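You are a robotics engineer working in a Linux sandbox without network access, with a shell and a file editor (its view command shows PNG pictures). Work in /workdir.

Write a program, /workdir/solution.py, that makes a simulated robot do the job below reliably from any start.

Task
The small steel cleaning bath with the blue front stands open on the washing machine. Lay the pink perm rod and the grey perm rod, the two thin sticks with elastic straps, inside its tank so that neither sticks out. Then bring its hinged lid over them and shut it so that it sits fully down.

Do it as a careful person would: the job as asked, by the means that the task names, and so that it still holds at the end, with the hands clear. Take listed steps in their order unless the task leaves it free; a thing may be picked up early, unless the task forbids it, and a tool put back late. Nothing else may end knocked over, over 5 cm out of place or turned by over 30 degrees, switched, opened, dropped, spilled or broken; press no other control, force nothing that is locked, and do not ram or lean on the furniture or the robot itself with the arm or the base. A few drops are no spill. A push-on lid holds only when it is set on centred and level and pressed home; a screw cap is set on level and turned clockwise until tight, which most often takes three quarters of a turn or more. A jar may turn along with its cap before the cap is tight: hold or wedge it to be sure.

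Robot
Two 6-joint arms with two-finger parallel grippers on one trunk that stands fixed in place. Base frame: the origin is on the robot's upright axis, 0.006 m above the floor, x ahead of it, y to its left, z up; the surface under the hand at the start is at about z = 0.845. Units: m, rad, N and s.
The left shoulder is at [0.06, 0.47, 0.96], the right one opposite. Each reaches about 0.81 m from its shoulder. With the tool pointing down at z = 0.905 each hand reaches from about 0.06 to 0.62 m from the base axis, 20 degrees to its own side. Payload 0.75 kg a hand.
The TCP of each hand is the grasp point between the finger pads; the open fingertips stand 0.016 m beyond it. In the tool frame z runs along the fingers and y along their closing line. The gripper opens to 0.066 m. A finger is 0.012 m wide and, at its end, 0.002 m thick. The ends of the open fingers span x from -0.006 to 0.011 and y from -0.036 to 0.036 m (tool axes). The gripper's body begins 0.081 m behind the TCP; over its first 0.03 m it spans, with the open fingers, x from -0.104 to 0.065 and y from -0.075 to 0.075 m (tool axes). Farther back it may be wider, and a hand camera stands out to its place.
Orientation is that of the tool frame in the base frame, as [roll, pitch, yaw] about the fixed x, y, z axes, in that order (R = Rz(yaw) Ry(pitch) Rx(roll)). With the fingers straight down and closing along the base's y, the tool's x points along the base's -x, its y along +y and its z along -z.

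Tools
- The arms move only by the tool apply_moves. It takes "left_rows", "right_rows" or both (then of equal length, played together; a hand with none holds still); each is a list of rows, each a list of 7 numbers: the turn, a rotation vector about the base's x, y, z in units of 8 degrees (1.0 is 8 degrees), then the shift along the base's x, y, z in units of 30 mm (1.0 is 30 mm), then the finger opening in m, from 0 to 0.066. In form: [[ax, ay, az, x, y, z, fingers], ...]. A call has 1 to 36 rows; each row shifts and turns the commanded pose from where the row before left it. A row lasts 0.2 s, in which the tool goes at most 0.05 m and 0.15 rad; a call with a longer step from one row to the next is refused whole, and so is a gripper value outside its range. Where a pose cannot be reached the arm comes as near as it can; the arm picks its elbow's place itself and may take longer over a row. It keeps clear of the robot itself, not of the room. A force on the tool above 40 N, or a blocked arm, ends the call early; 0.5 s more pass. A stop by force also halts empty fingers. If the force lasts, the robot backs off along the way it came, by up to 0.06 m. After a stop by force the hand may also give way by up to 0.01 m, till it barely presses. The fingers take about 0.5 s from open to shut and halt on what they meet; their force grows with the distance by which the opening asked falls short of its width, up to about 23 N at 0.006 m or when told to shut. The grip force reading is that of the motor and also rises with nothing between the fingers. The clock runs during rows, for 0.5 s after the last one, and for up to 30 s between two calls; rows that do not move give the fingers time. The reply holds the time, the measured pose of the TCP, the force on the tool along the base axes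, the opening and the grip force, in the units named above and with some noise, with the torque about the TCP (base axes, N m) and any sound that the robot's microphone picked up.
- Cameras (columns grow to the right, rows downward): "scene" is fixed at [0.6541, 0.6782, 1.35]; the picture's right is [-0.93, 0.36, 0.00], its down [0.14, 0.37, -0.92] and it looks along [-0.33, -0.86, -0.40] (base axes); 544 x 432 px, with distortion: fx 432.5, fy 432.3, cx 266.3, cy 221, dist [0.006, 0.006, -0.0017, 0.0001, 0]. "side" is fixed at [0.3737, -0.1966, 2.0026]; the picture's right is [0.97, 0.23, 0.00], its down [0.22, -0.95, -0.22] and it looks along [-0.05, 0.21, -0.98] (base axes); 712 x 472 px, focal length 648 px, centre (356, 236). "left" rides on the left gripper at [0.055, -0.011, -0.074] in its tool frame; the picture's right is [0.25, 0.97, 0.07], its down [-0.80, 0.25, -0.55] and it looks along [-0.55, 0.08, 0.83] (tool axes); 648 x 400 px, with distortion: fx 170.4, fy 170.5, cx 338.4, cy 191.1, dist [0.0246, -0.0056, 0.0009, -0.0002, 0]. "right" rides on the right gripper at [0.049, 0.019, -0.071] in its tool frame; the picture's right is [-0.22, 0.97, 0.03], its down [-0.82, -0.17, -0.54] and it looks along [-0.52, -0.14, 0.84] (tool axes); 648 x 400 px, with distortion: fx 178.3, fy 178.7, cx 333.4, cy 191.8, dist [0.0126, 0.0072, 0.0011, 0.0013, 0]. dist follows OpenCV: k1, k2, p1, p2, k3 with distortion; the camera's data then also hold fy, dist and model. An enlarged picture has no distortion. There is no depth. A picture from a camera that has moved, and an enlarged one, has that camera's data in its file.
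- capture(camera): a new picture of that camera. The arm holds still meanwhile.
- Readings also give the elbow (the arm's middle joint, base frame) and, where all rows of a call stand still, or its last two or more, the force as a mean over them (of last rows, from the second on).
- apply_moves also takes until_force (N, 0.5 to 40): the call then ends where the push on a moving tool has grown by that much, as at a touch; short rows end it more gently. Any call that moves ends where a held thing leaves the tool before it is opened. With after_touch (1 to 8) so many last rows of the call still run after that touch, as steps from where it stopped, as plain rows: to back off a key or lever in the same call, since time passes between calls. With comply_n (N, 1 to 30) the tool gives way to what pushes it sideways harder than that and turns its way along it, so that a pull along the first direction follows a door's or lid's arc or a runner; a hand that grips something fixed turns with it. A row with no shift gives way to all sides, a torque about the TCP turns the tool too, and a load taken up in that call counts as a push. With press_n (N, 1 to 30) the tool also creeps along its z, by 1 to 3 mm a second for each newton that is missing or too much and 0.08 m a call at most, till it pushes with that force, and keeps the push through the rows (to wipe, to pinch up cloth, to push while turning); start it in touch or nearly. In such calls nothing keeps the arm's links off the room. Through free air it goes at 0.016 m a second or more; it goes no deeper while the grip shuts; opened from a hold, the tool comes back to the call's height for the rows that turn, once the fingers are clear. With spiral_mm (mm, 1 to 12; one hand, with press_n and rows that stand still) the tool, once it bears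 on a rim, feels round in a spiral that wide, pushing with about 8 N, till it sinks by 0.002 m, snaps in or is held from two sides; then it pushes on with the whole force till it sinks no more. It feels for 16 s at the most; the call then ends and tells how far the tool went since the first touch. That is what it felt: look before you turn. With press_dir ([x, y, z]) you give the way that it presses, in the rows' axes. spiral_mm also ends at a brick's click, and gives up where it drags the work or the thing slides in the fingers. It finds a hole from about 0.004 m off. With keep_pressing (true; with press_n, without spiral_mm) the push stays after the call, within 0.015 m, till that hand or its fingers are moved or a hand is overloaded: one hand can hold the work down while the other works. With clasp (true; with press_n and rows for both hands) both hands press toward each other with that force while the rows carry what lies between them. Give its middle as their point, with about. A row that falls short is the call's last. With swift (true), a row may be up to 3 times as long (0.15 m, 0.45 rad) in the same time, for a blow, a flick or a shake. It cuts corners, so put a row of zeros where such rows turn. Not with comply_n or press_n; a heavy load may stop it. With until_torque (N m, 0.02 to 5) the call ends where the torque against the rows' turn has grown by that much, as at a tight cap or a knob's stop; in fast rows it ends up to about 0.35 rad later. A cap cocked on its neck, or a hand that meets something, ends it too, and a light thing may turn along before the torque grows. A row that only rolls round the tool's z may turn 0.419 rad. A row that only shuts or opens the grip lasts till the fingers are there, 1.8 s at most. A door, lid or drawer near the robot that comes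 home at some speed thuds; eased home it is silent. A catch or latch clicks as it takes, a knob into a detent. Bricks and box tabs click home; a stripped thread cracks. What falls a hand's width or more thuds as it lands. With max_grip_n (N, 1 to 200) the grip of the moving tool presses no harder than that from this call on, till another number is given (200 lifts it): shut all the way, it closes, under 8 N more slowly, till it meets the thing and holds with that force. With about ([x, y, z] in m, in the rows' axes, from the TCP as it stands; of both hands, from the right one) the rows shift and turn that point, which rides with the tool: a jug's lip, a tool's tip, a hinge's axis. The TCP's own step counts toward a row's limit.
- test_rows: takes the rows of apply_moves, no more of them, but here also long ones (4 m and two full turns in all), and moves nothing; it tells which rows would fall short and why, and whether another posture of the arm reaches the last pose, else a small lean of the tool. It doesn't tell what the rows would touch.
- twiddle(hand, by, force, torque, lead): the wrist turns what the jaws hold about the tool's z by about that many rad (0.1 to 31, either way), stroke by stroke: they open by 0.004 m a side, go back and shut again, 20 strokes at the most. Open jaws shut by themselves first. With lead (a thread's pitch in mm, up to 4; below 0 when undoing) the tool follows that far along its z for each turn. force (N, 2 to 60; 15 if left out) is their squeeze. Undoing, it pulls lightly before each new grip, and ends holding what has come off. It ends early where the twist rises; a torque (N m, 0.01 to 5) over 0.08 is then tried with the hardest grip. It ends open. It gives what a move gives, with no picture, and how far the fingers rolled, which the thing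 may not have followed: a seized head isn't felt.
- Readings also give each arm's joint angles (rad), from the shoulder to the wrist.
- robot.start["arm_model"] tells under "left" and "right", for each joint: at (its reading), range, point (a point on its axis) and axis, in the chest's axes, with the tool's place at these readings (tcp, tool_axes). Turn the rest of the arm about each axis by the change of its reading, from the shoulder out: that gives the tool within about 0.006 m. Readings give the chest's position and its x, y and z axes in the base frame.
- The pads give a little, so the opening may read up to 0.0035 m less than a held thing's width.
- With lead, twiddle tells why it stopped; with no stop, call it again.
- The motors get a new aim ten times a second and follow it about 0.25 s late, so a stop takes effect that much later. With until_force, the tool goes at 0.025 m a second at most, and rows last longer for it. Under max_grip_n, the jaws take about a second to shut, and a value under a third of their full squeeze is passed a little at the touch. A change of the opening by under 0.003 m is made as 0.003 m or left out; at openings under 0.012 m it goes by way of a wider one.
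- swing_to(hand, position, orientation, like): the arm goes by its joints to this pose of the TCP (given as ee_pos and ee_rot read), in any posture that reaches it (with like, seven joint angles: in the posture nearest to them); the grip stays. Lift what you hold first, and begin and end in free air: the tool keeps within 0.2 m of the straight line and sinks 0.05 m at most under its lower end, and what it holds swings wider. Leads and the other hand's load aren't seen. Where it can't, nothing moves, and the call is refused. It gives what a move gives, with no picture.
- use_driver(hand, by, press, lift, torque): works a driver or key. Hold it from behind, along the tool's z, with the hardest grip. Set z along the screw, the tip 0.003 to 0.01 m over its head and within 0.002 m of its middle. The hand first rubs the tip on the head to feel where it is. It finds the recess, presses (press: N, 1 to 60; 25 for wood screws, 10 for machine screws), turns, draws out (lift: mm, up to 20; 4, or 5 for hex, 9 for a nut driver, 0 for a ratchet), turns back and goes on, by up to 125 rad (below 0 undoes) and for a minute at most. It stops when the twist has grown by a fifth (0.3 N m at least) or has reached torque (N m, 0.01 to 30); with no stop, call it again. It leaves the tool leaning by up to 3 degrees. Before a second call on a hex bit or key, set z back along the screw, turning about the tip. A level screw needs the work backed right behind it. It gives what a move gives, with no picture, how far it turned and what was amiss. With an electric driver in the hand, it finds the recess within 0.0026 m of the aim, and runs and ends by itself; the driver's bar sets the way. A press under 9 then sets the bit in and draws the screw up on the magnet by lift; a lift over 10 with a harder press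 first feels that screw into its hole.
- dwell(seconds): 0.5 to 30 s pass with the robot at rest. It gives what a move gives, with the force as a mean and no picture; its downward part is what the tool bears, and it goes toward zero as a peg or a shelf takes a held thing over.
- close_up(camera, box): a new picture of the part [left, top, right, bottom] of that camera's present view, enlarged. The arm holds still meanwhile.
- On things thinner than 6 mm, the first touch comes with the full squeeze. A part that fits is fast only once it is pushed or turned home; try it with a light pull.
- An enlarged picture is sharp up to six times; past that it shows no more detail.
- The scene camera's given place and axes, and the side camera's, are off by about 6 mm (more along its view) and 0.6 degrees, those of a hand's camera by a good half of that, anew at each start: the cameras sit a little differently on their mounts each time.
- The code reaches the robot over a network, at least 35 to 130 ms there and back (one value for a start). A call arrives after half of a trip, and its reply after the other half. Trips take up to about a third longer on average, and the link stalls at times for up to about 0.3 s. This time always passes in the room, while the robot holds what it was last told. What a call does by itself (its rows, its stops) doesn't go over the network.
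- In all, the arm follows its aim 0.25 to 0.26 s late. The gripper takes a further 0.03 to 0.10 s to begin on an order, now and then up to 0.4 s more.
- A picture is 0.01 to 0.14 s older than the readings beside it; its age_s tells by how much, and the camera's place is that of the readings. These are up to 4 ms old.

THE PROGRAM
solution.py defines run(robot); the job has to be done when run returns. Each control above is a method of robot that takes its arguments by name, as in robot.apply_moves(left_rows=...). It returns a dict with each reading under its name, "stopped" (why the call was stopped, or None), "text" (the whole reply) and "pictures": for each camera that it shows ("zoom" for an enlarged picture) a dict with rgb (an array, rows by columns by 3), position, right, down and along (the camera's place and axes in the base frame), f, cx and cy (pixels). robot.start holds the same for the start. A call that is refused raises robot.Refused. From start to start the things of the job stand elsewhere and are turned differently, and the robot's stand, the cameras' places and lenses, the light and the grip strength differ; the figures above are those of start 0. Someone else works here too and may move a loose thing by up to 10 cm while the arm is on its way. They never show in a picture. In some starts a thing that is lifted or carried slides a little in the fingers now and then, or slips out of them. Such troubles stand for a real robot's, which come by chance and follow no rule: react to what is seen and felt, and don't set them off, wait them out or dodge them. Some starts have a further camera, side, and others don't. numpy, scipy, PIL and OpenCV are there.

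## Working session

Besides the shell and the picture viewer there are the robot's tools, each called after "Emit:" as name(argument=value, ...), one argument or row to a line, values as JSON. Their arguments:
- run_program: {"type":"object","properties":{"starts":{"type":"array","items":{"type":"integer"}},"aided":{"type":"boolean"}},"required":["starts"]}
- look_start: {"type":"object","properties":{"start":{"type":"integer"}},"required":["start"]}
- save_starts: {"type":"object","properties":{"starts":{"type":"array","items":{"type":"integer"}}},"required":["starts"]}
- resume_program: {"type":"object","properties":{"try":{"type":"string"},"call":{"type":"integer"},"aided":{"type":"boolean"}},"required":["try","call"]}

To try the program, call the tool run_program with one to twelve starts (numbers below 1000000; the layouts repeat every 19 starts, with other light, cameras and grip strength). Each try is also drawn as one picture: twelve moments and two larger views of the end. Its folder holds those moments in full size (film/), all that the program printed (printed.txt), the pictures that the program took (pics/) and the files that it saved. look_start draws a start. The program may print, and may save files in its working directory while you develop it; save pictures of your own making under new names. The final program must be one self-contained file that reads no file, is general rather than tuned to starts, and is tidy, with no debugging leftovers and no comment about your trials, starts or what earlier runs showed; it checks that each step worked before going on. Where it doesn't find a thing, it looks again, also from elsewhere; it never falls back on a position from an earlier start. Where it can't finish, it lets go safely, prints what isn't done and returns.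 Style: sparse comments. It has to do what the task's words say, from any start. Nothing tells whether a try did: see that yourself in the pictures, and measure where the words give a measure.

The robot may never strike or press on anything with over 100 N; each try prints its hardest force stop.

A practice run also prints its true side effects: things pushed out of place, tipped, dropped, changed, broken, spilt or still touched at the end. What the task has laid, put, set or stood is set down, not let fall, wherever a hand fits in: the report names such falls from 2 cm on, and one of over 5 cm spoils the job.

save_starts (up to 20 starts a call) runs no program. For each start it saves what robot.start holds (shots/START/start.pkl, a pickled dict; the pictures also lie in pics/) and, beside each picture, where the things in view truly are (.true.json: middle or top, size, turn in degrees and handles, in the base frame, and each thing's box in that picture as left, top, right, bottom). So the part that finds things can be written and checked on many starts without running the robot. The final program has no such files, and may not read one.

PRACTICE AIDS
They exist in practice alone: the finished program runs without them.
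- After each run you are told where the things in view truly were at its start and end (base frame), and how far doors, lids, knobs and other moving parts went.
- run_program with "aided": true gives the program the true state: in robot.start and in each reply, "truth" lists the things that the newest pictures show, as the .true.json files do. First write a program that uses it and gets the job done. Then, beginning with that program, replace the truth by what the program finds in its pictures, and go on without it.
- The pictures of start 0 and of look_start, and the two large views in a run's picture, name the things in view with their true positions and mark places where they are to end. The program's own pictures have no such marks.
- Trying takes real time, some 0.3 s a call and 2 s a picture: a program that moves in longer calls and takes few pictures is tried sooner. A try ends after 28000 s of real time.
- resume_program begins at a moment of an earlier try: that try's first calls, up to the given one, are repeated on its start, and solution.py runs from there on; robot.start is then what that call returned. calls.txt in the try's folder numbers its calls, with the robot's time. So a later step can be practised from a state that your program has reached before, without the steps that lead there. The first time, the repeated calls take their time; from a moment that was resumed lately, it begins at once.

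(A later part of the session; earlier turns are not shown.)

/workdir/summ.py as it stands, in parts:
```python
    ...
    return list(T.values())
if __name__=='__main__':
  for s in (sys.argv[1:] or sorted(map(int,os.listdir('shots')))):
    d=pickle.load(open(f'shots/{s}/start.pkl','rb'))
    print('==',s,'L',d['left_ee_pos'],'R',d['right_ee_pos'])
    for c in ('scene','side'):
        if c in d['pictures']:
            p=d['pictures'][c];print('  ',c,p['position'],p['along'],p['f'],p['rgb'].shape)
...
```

```bash
cd /workdir; mkdir -p v; cat > mont.py <<'E'
import pickle,sys,os,cv2,numpy as np
def mont(ims,cols,path,labels=None):
    h=max(i.shape[0] for i in ims);w=max(i.shape[1] for i in ims)
    rows=(len(ims)+cols-1)//cols
    M=np.zeros((rows*h,cols*w,3),np.uint8)
    for k,i in enumerate(ims):
        i=np.ascontiguousarray(i).copy()
        if labels: cv2.putText(i,str(labels[k]),(4,18),0,.6,(255,255,0),2)
        M[k//cols*h:k//cols*h+i.shape[0],k%cols*w:k%cols*w+i.shape[1]]=i
    cv2.imwrite(path,M[...,::-1])
if __name__=='__main__':
    S=sorted(map(int,os.listdir('shots')))
    D={s:pickle.load(open(f'shots/{s}/start.pkl','rb')) for s in S}
    for c in('scene','side'):
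        for j in range(2):
            ss=S[1:][j*9:j*9+9]
            mont([D[s]['pictures'][c]['rgb'] for s in ss],3,f'v/{c}{j}.png',ss)
E
python3 mont.py
```

```text
(no output)
```

View /workdir/v/scene0.png

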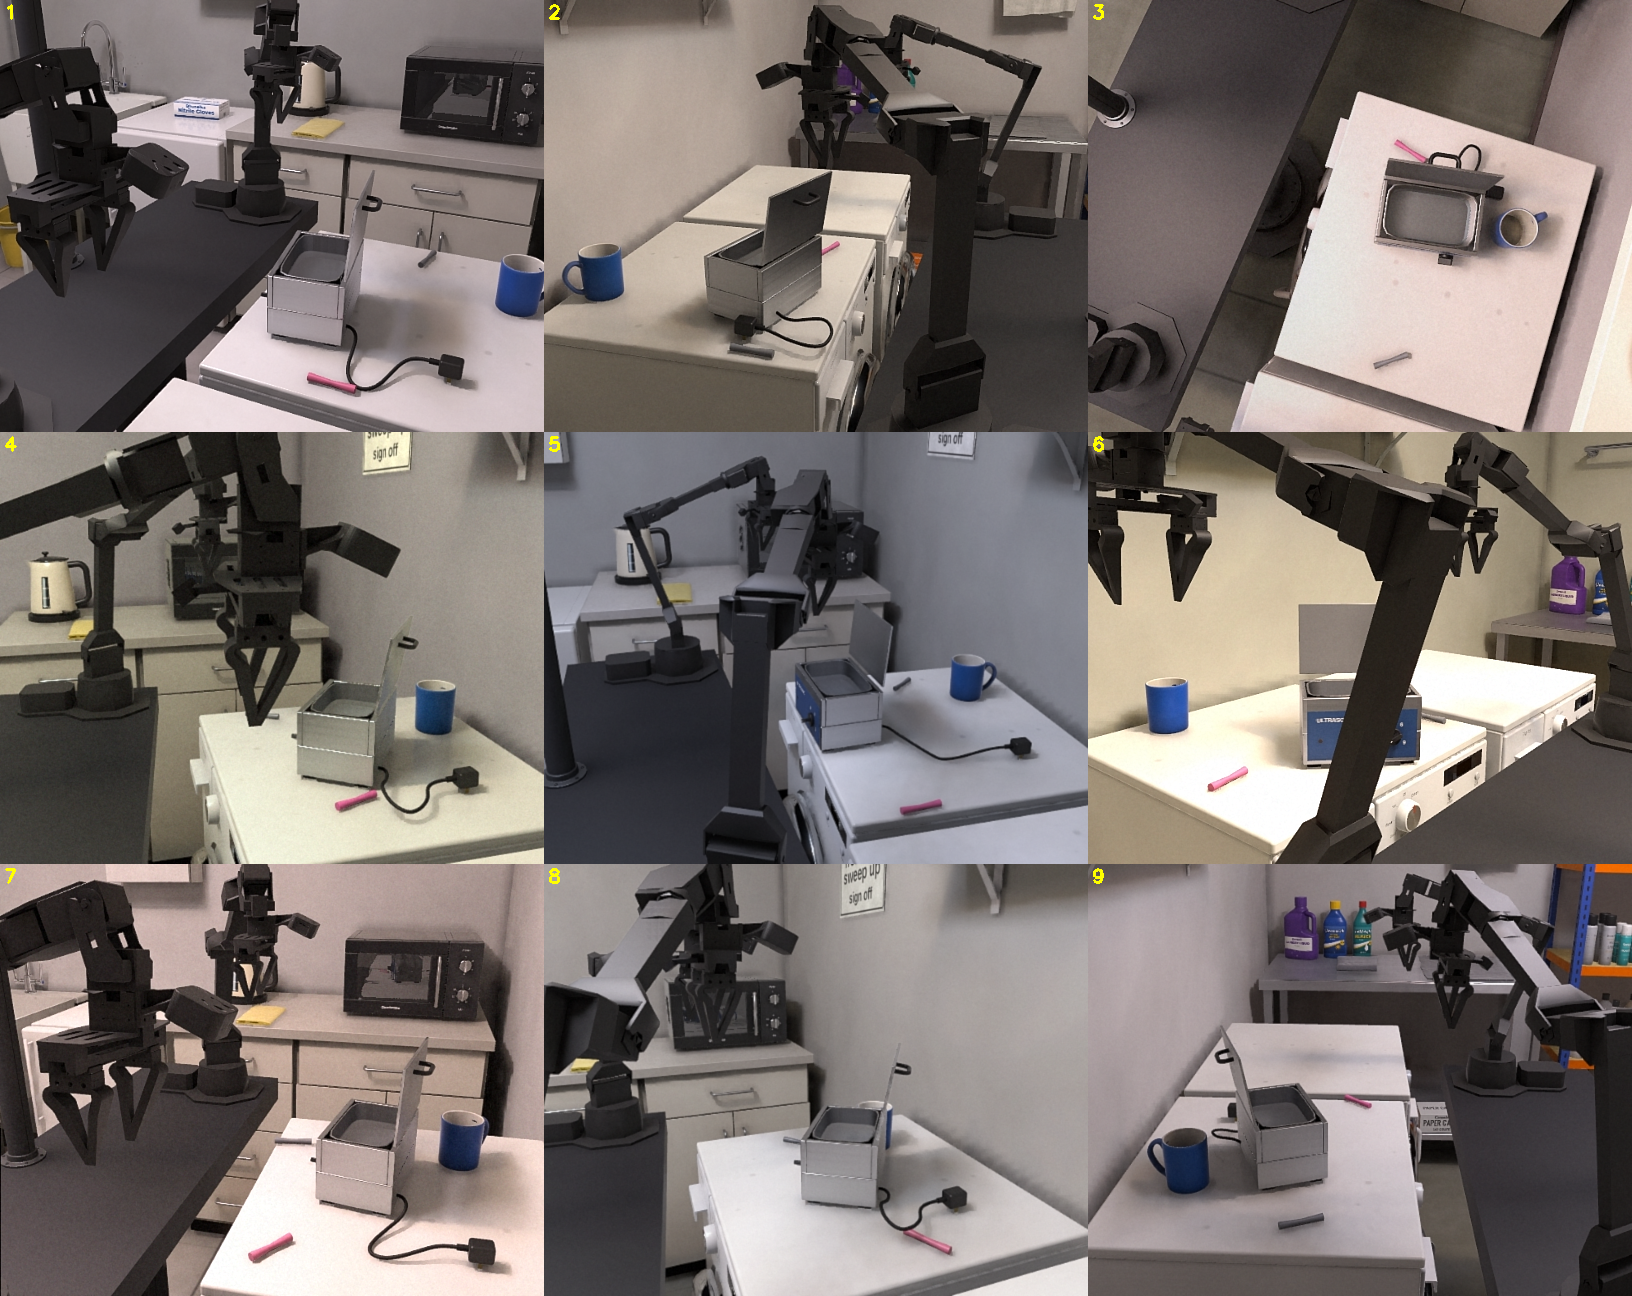

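View /workdir/v/scene1.png

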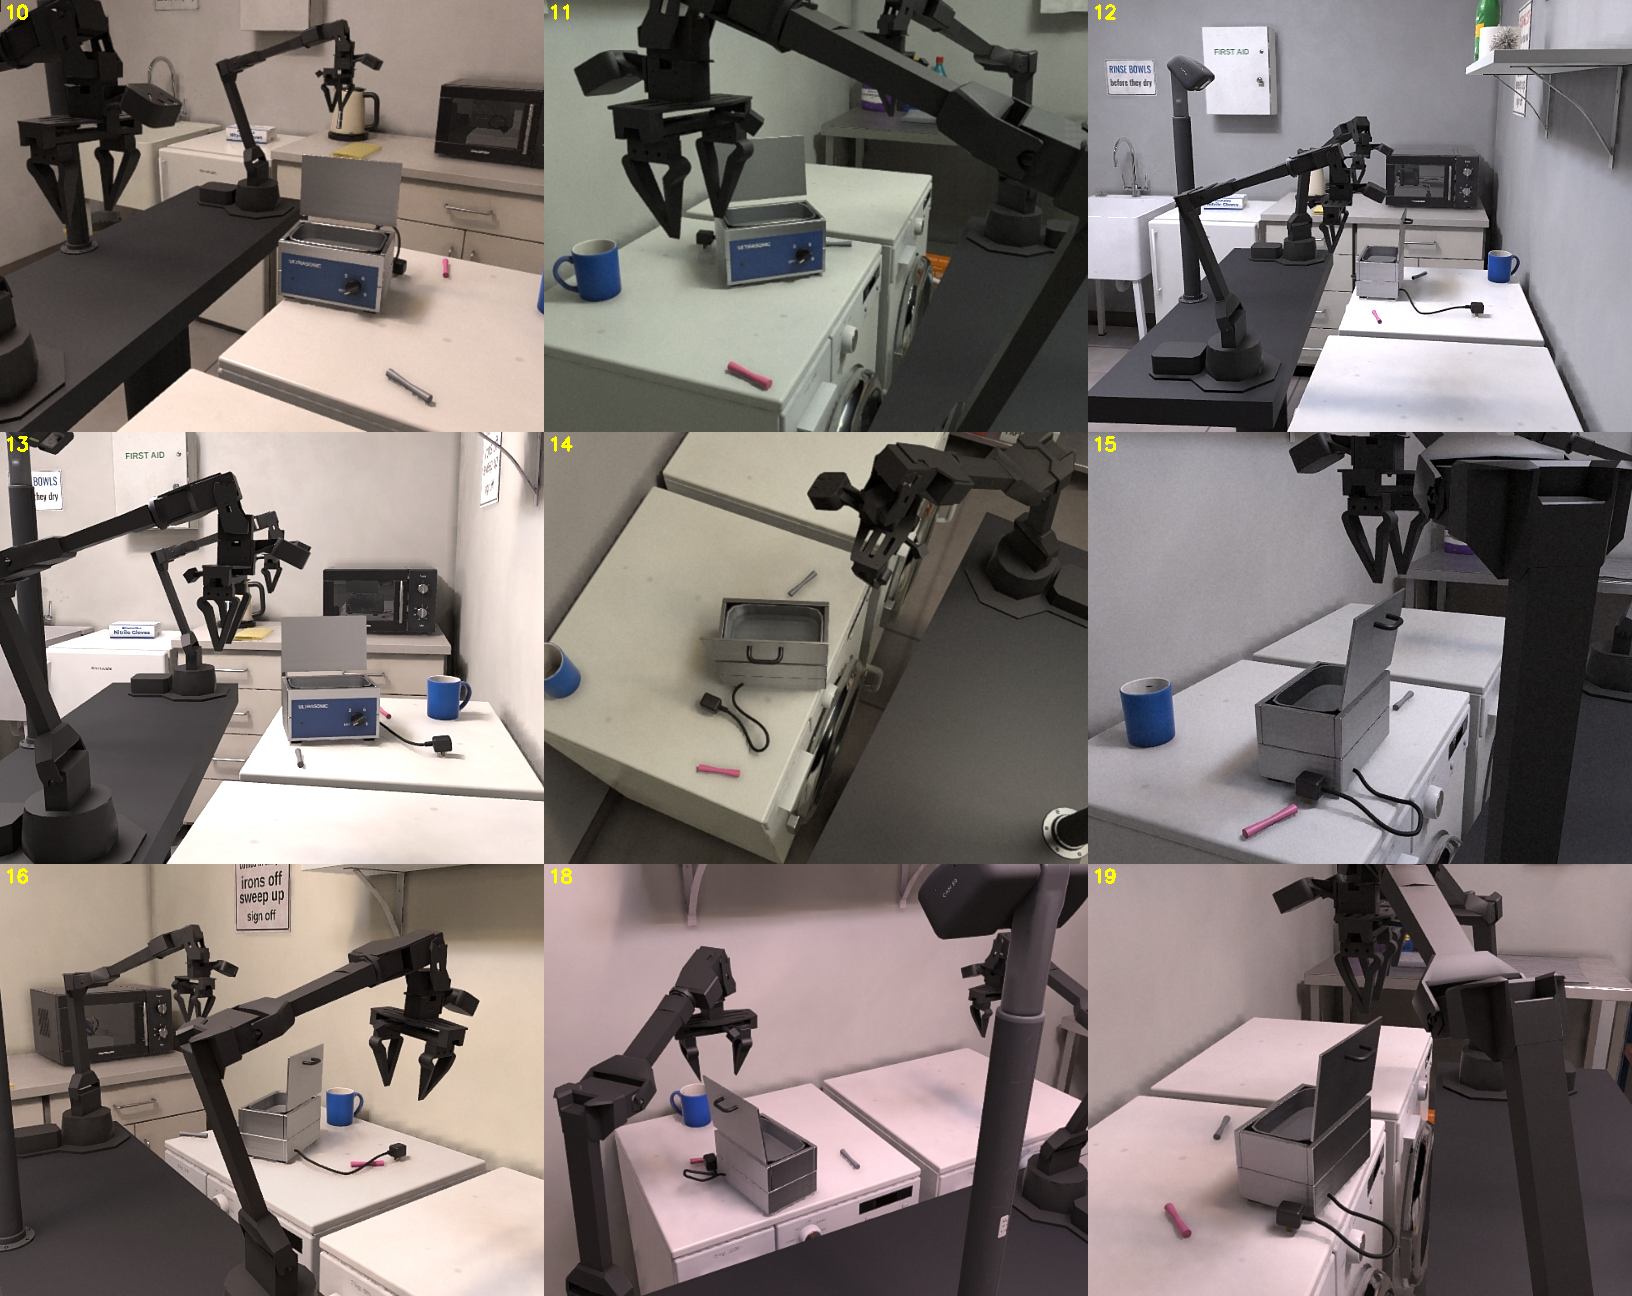

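View /workdir/v/side0.png

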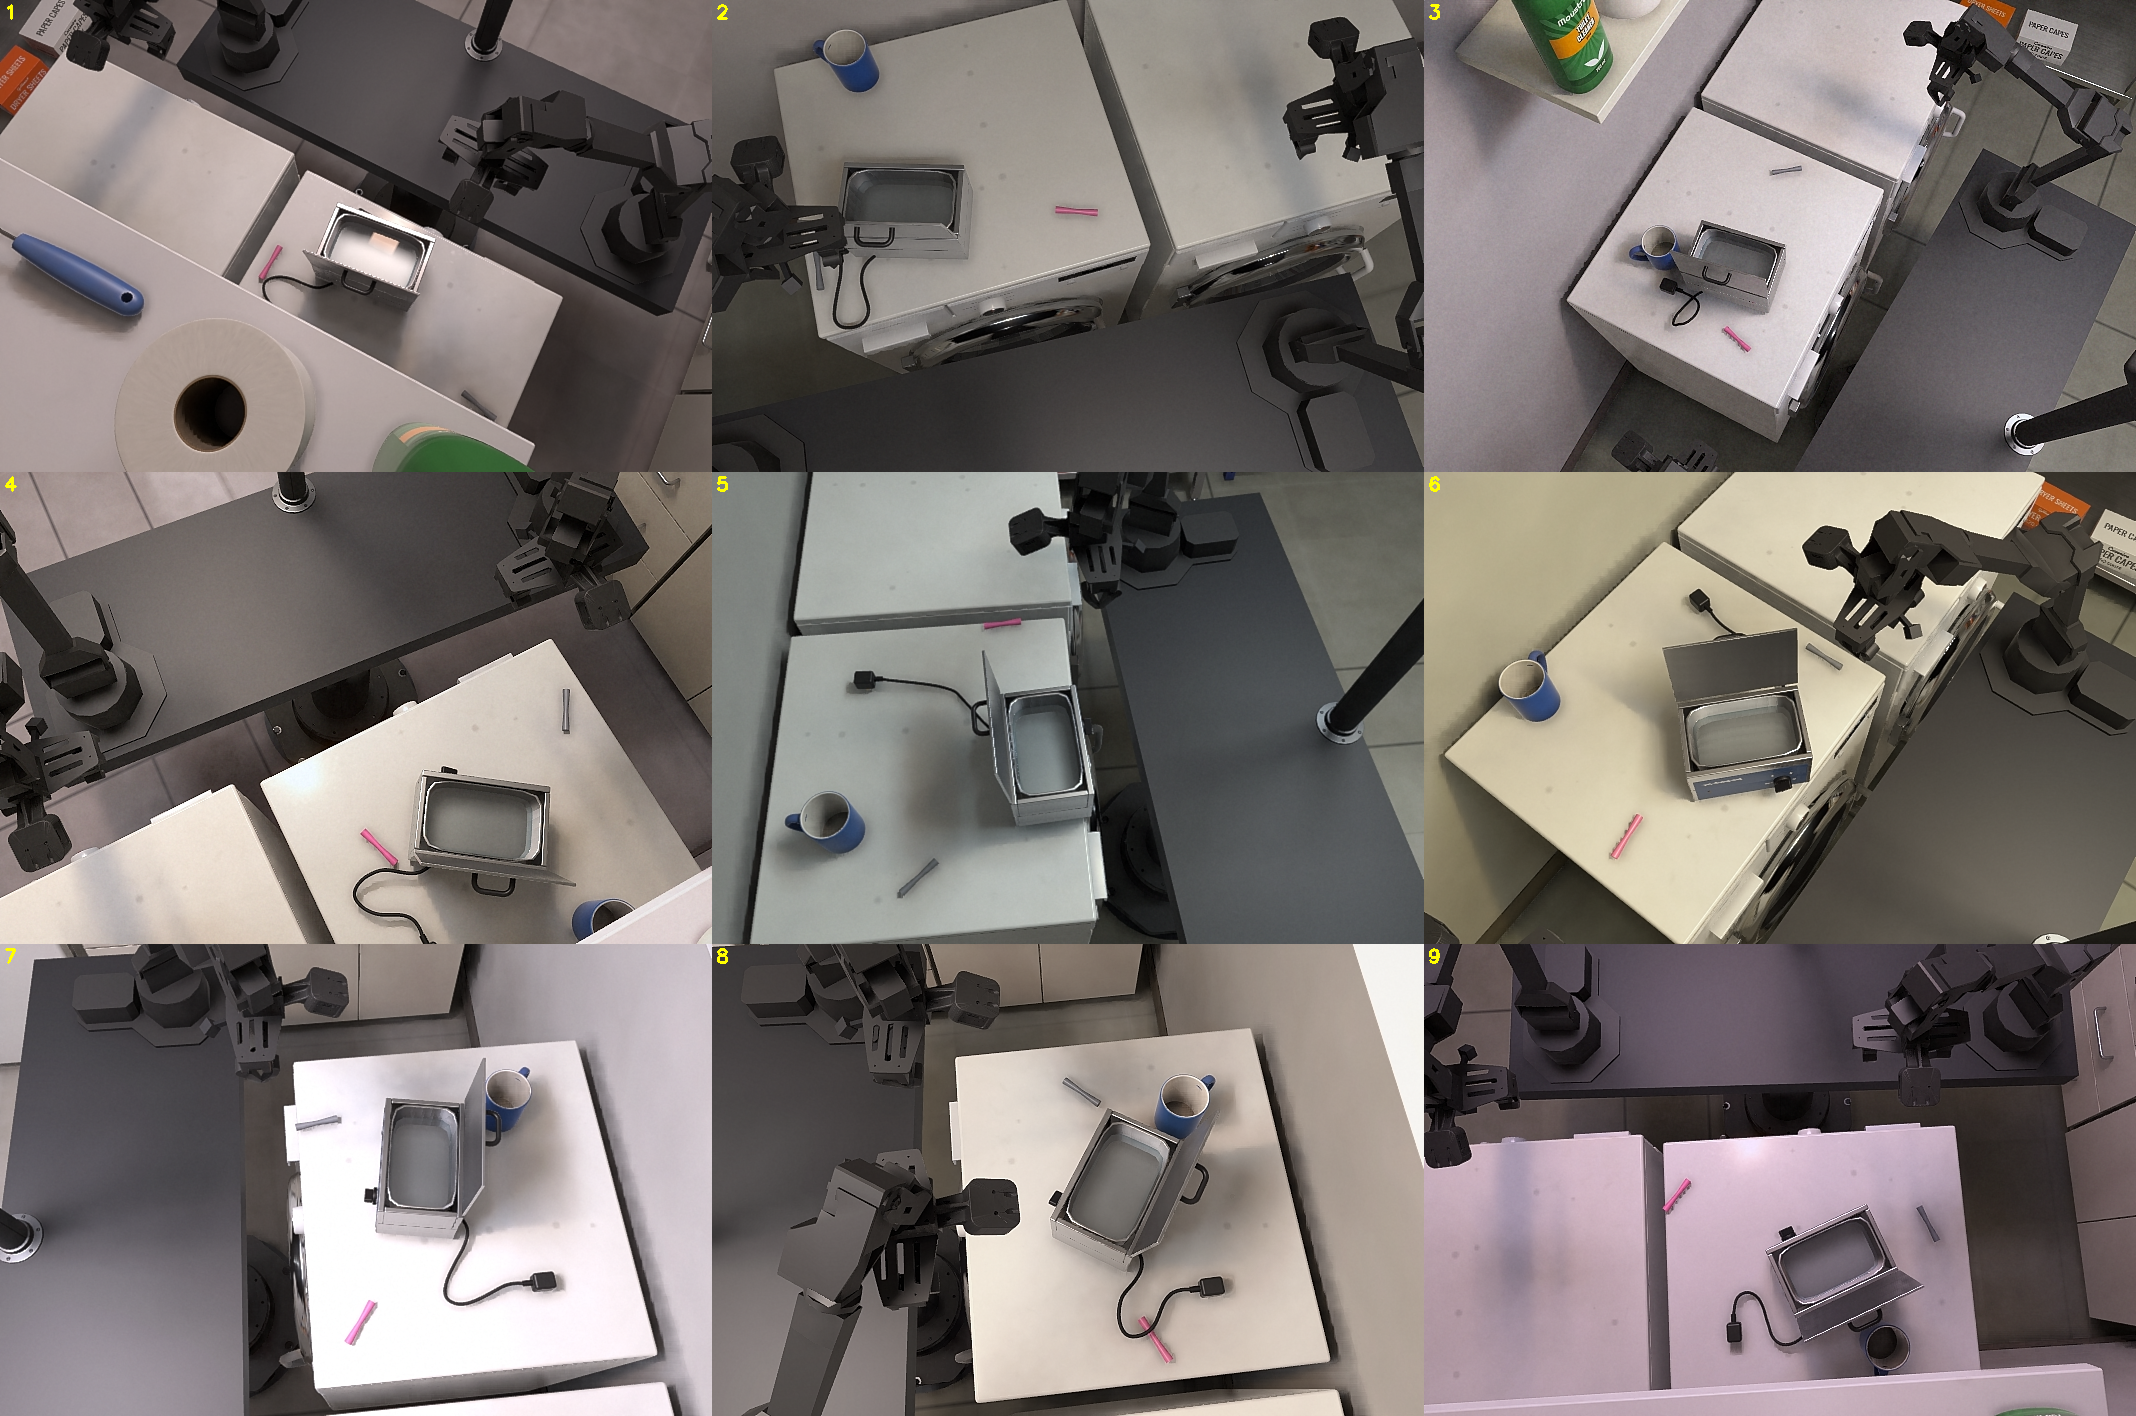

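View /workdir/v/side1.png

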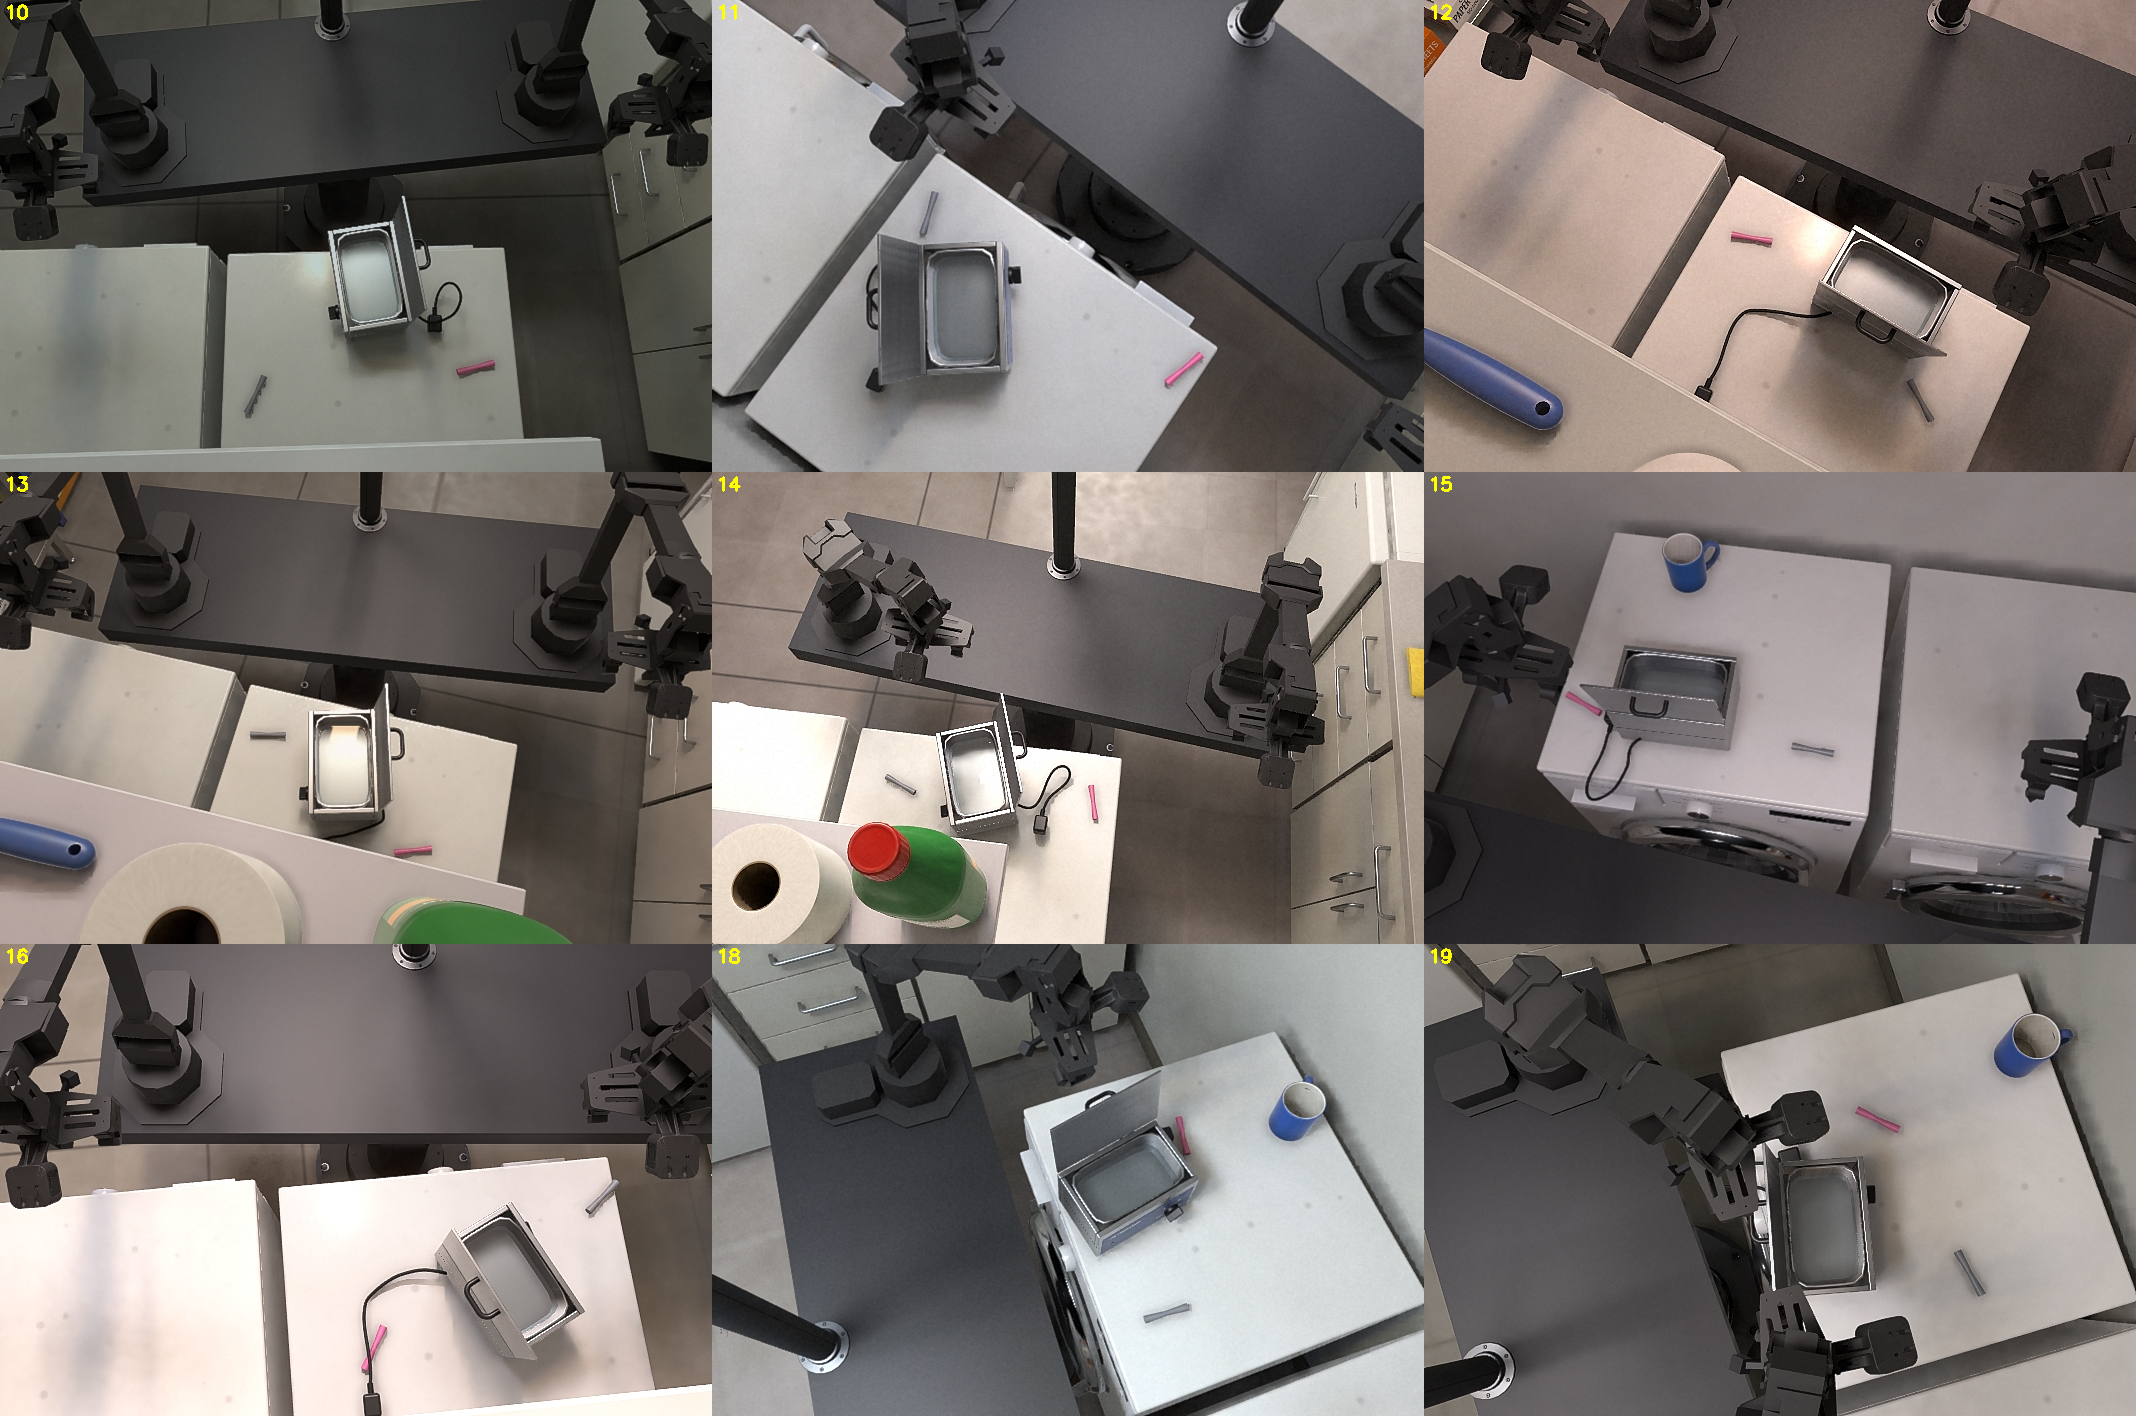

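```bash
cd /workdir; cat > solution.py <<'E'
import numpy as np, pickle
def proj(c,p):
    d=np.array(p)-c['position']; z=d@c['along']
    return c['cx']+c['f']*(d@c['right'])/z, c['cy']+c['f']*(d@c['down'])/z, c['f']/z
def run(robot):
    s=robot.start
    print(s.get('truth'))
    T=s['truth']
    if isinstance(T,dict): print(T.keys()); T=T.get('things',T)
    out=[]
    for cam in('scene','side'):
        c=s['pictures'][cam]
        for t in T:
            if t['name'] in('perm rod','ultrasonic bath'):
                p=np.array(t['centre']); r=.06
                if 'bath' in t['name']: p[2]+=.07; r=.17
                u,v,k=proj(c,p)
                try:
                    z=robot.close_up(camera=cam,box=[int(max(0,u-k*r)),int(max(0,v-k*r)),int(u+k*r),int(v+k*r)])
                    print(z['text'],z.keys(),{a:(b if a!='rgb' else b.shape) for a,b in z['pictures']['zoom'].items()})
                except robot.Refused as e: print(e)
    r=robot.apply_moves(left_rows=[[0,0,0,0,0,.5,.066]]*3)
    print(r['text'],r.keys(),r['pictures'].keys())
    r=robot.test_rows(left_rows=[[0,0,0,10,0,.5,.066]]*3)
    print(r)
    r=robot.capture(camera='left')
    print(r['text'],r.keys())
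    print([a for a in dir(robot) if not a.startswith('_')])
E
```

```text
(no output)
```

Emit:
run_program(
  starts=[8],
  aided=true,
)

```text
start 8: the program ran to its end; ended at 2 s after 9 calls; force stops 0; side effects: none; picture: runs/002_start8/film.png
truly, at the start (base frame, m): perm rod middle [0.565, -0.19, 0.848], turned 120.0 degrees; ultrasonic bath middle [0.518, 0.035, 0.902], turned -119.0 degrees; perm rod middle [0.476, 0.24, 0.848], turned 140.0 degrees; ultrasonic bath lid middle [0.585, -0.003, 1.038], turned to 100.0 degrees (shut 0.0, open 100.0); ultrasonic bath timer middle [0.427, 0.028, 0.896], turned to 0.0 degrees (shut 0.0, open 240.0); ultrasonic bath cord middle [0.55, -0.132, 0.872]; washer program dial middle [0.254, 0.034, 0.768], turned to -0.0 degrees (shut 0.0, open 315.0); washer power button middle [0.271, -0.12, 0.752], slid to -0.0 (shut 0.0, open 0.002); washer soap drawer middle [0.335, 0.22, 0.761], slid to 0.0 (shut 0.0, open 0.2); washer start button middle [0.277, -0.225, 0.752], slid to -0.0 (shut 0.0, open 0.002)
truly, at the end (base frame, m): perm rod middle [0.565, -0.19, 0.848], turned 120.0 degrees; ultrasonic bath middle [0.518, 0.035, 0.902], turned -119.0 degrees; perm rod middle [0.476, 0.24, 0.848], turned 140.0 degrees; ultrasonic bath lid middle [0.585, -0.003, 1.038], turned to 100.0 degrees (shut 0.0, open 100.0); ultrasonic bath timer middle [0.427, 0.028, 0.896], turned to 0.0 degrees (shut 0.0, open 240.0); ultrasonic bath cord middle [0.55, -0.132, 0.872]; washer power button middle [0.271, -0.12, 0.752], slid to -0.0 (shut 0.0, open 0.002); washer program dial middle [0.254, 0.034, 0.768], turned to -0.0 degrees (shut 0.0, open 315.0); washer start button middle [0.277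, -0.225, 0.752], slid to -0.0 (shut 0.0, open 0.002)
truly, parts that move: ultrasonic bath lid turns from 0 (shut) to 100 (open) degrees: 100 at the start, 100 to 100 on the way, 100 at the end; ultrasonic bath timer turns from 0 (shut) to 240 (open) degrees: 0 at the start, 0 to 0 on the way, 0 at the end; washer program dial turns from 0 (shut) to 315 (open) degrees: -0 at the start, -0 to -0 on the way, -0 at the end; washer power button slides from 0 (shut) to 2 (open) mm: -0 at the start, -0 to -0 on the way, -0 at the end; washer soap drawer slides from 0 (shut) to 200 (open) mm: 0 at the start, 0 to 0 on the way, 0 at the end; washer start button slides from 0 (shut) to 2 (open) mm: -0 at the start, -0 to -0 on the way, -0 at the end
ngles', 'left_elbow', 'left hand out of reach, approached as far as the arm can', 'right_ee_pos', 'right_ee_rot', 'right_contact_force', 'right_wrist_torque', 'right_finger_gap', 'right_finger_force', 'right_joint angles', 'right_elbow', "left joints allow a turn about the tool's z of", 'chest position', 'chest axes', 'truth', 'pictures']) dict_keys([])
{'stopped': None, 'text': 'left hand would fall short: row 1, 2, 3 (row 1: joint 5 at its end (1 is at the shoulder); short by 0.29 m and 0.0 rad; no clear posture reaches the last pose from here)', 'left hand would fall short': 'row 1, 2, 3 (row 1: joint 5 at its end (1 is at the shoulder); short by 0.29 m and 0.0 rad; no clear posture reaches the last pose from here)', 'truth': [{'name': 'perm rod', 'centre': [0.565, -0.19, 0.848], 'size': [0.076, 0.012, 0.014], 'yaw': 120.0, 'tilt': 0, 'foot_top_z': [0.841, 0.855]}, {'name': 'ultrasonic bath', 'centre': [0.518, 0.035, 0.902], 'size': [0.2, 0.132, 0.122], 'yaw': -119.0, 'tilt': 0, 'foot_top_z': [0.841, 0.964]}, {'name': 'perm rod',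 'centre': [0.476, 0.24, 0.848], 'size': [0.076, 0.012, 0.014], 'yaw': 140.0, 'tilt': 0, 'foot_top_z': [0.841, 0.855]}, {'name': 'ultrasonic bath lid', 'centre': [0.585, -0.003, 1.038], 'handles': [[0.613, -0.018, 1.069]], 'moves': 'turns', 'axis': [0.49, 0.87, 0.0], 'pivot': [0.575, 0.003, 0.969], 'now': 100.0, 'shut_open': [0.0, 100.0]}, {'name': 'ultrasonic bath timer', 'centre': [0.427, 0.028, 0.896], 'handles': [[0.422, 0.031, 0.896]], 'moves': 'turns', 'axis': [0.87, -0.49, 0.0], 'pivot': [0.435, 0.024, 0.896], 'now': 0.0, 'shut_open': [0.0, 240.0]}, {'name': 'ultrasonic bath cord', 'centre': [0.55, -0.132, 0.872], 'corners': [[0.547, -0.05, 0.866], [0.508, -0.157, 0.88], [0.533, -0.186, 0.872], [0.625, -0.119, 0.867]], 'top_z': 0.883}, {'name': 'washer power button', 'centre': [0.271, -0.12, 0.752], 'handles': [[0.269, -0.12, 0.752]], 'moves': 'slides', 'axis': [1.0, 0.06, 0.0], 'now': -0.0, 'shut_open': [0.0, 0.002]}, {'name': 'washer program dial', 'centre': [0.254, 0.034, 0.768], 'handles': [[0.252, 0.034, 0.768]], 'moves': 'turns', 'axis': [1.0, 0.06, 0.0], 'pivot': [0.264, 0.035, 0.768], 'now': -0.0, 'shut_open': [0.0, 315.0]}, {'name': 'washer start button', 'centre': [0.277, -0.225, 0.752], 'handles': [[0.276, -0.225, 0.752]], 'moves': 'slides', 'axis': [1.0, 0.06, 0.0], 'now': -0.0, 'shut_open': [0.0, 0.002]}], 'pictures': {}}
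taken dict_keys(['stopped', 'text', 'taken', 'truth', 'pictures'])
['Refused', 'start']
```

```bash
cd /workdir; ls -R runs; cat runs/002_start8/calls.txt; cut -c1-900 runs/002_start8/printed.txt | sed -n '2,4p;8,36p'; python3 -c "
from mont import *
import glob
f=sorted(glob.glob('runs/002_start8/pics/*zoom*.png'));print(f)
ims=[cv2.imread(x)[...,::-1] for x in f];print([i.shape for i in ims])
mont(ims,3,'v/a.png')"
```

```text
runs:
002_start8

runs/002_start8:
calls.txt
film
film.png
pics
printed.txt
solution.py

runs/002_start8/film:
00_0s.png
01_0s.png
02_0s.png
03_0s.png
04_0s.png
05_0s.png
06_2s.png
07_2s.png
08_2s.png
09_2s.png
10_2s.png
11_2s.png

runs/002_start8/pics:
000_left.json
000_left.png
000_right.json
000_right.png
000_scene.json
000_scene.png
000_side.json
000_side.png
001_zoom.json
001_zoom.png
002_zoom.json
002_zoom.png
003_zoom.json
003_zoom.png
004_zoom.json
004_zoom.png
005_zoom.json
005_zoom.png
006_zoom.json
006_zoom.png
009_left.json
009_left.png
1 0.1 s close_up
2 0.1 s close_up
3 0.2 s close_up
4 0.3 s close_up
5 0.3 s close_up
6 0.4 s close_up
7 1.4 s apply_moves
8 1.5 s test_rows
9 1.6 s capture
5.48 times; it has an f, cx and cy of its own dict_keys(['stopped', 'text', '5.48 times; it has an f, cx and cy of its own', 'truth', 'pictures']) {'position': array([ 0.2228, -0.7304,  1.2701]), 'right': array([ 0.9603, -0.2791,  0.    ]), 'down': array([-0.0776, -0.2672, -0.9605]), 'along': array([ 0.268 ,  0.9224, -0.2782]), 'f': 2575.5, 'cx': -372.5, 'cy': -628.3, 'age_s': 0.093, 'rgb': (435, 544, 3)}
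2.37 times; it has an f, cx and cy of its own dict_keys(['stopped', 'text', '2.37 times; it has an f, cx and cy of its own', 'truth', 'pictures']) {'position': array([ 0.2228, -0.7304,  1.2701]), 'right': array([ 0.9603, -0.2791,  0.    ]), 'down': array([-0.0776, -0.2672, -0.9605]), 'along': array([ 0.268 ,  0.9224, -0.2782]), 'f': 1112.6, 'cx': 182.2, 'cy': 144.4, 'age_s': 0.086, 'rgb': (435, 544, 3)}
8.38 times; it has an f, cx and cy of its own dict_keys(['stopped', 'text', '8.38 times; it has an f, cx and cy of its own', 'truth', 'pictures']) {'position': array([ 0.2228, -0.7304,  1.2701]), 'right': array([ 0.9603, -0.2791,  0.    ]), 'down': array([-0.0776, -0.2672, -0.9605]), 'along': array([ 0.268 ,  0.9224, -0.2782]), 'f': 3935.5, 'cx': 373.9, 'cy': -235.3, 'age_s': 0.089, 'rgb': (435, 544, 3)}
clock: 1.4
left_ee_pos: [0.2574, 0.1339, 1.2033]
left_ee_rot: [-3.138, 0.0, 3.14]
left_contact_force: [-11.5, 18.1, -20.5]
left_wrist_torque: [-0.35, -0.24, 0.04]
left_finger_gap: 0.066
left_finger_force: 0.1
left_joint angles: [1.038, 0.295, 0.0, 0.66, 0.002, 2.183, 1.038]
left_elbow: [0.1331, 0.3459, 1.2301]
left hand out of reach, approached as far as the arm can: row 2 (row 2: joint 5 at its end (1 is at the shoulder); short by 0.006 m and 0.0 rad)
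right_ee_pos: [0.2732, -0.1007, 1.1748]
right_ee_rot: [-3.128, -0.005, 3.14]
right_contact_force: [-3.1, -6.8, -6.3]
right_wrist_torque: [0.25, -0.08, 0.05]
right_finger_gap: 0.066
right_finger_force: 0.1
right_joint angles: [1.049, 0.438, 0.0, 0.539, -0.003, 2.18, 1.049]
right_elbow: [0.1501, -0.313, 1.2071]
left joints allow a turn about the tool's z of: [4.014, -1.92]
chest position: [-0.0, 0.0002, 0.9599]
chest axes: [[1.0, 0.0, 0.0], [0.0, 1.0, 0.0], [0.0, 0.0, 1.0]] dict_keys(['stopped', 'text', 'clock', 'left_ee_pos', 'left_ee_rot', 'left_contact_force', 'left_wrist_torque', 'left_finger_gap', 'left_finger_force', 'left_joint angles', 'left_elbow', 'left hand out of reach, approached as far as the arm can', 'right_ee_pos', 'right_ee_rot', 'right_contact_force', 'right_wrist_torque', 'right_finger_gap', 'right_finger_force', 'right_joint angles', 'right_elbow', "left joints allow a turn about the tool's z of", 'chest position', 'chest axes', 'truth', 'pictures']) dict_keys([])
{'stopped': None, 'text': 'left hand would fall short: row 1, 2, 3 (row 1: joint 5 at its end (1 is at the shoulder); short by 0.29 m and 0.0 rad; no clear posture reaches the last pose from here)', 'left hand would fall short': 'row 1, 2, 3 (row 1: joint 5 at its end (1 is at the shoulder); short by 0.29 m and 0.0 rad; no clear posture reaches the last pose from here)', 'truth': [{'name': 'perm rod', 'centre': [0.565, -0.19, 0.848], 'size': [0.076, 0.012, 0.014], 'yaw': 120.0, 'tilt': 0, 'foot_top_z': [0.841, 0.855]}, {'name': 'ultrasonic bath', 'centre': [0.518, 0.035, 0.902], 'size': [0.2, 0.132, 0.122], 'yaw': -119.0, 'tilt': 0, 'foot_top_z': [0.841, 0.964]}, {'name': 'perm rod', 'centre': [0.476, 0.24, 0.848], 'size': [0.076, 0.012, 0.014], 'yaw': 140.0, 'tilt': 0, 'foot_top_z': [0.841,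 0.855]}, {'name': 'ultrasonic bath lid', 'centre': [0.585, -0.003, 1.038], 'handles': [[0.613, -0
taken dict_keys(['stopped', 'text', 'taken', 'truth', 'pictures'])
['Refused', 'start']
['runs/002_start8/pics/001_zoom.png', 'runs/002_start8/pics/002_zoom.png', 'runs/002_start8/pics/003_zoom.png', 'runs/002_start8/pics/004_zoom.png', 'runs/002_start8/pics/005_zoom.png', 'runs/002_start8/pics/006_zoom.png']
[(435, 544, 3), (435, 544, 3), (435, 544, 3), (472, 712, 3), (472, 712, 3), (472, 712, 3)]
```

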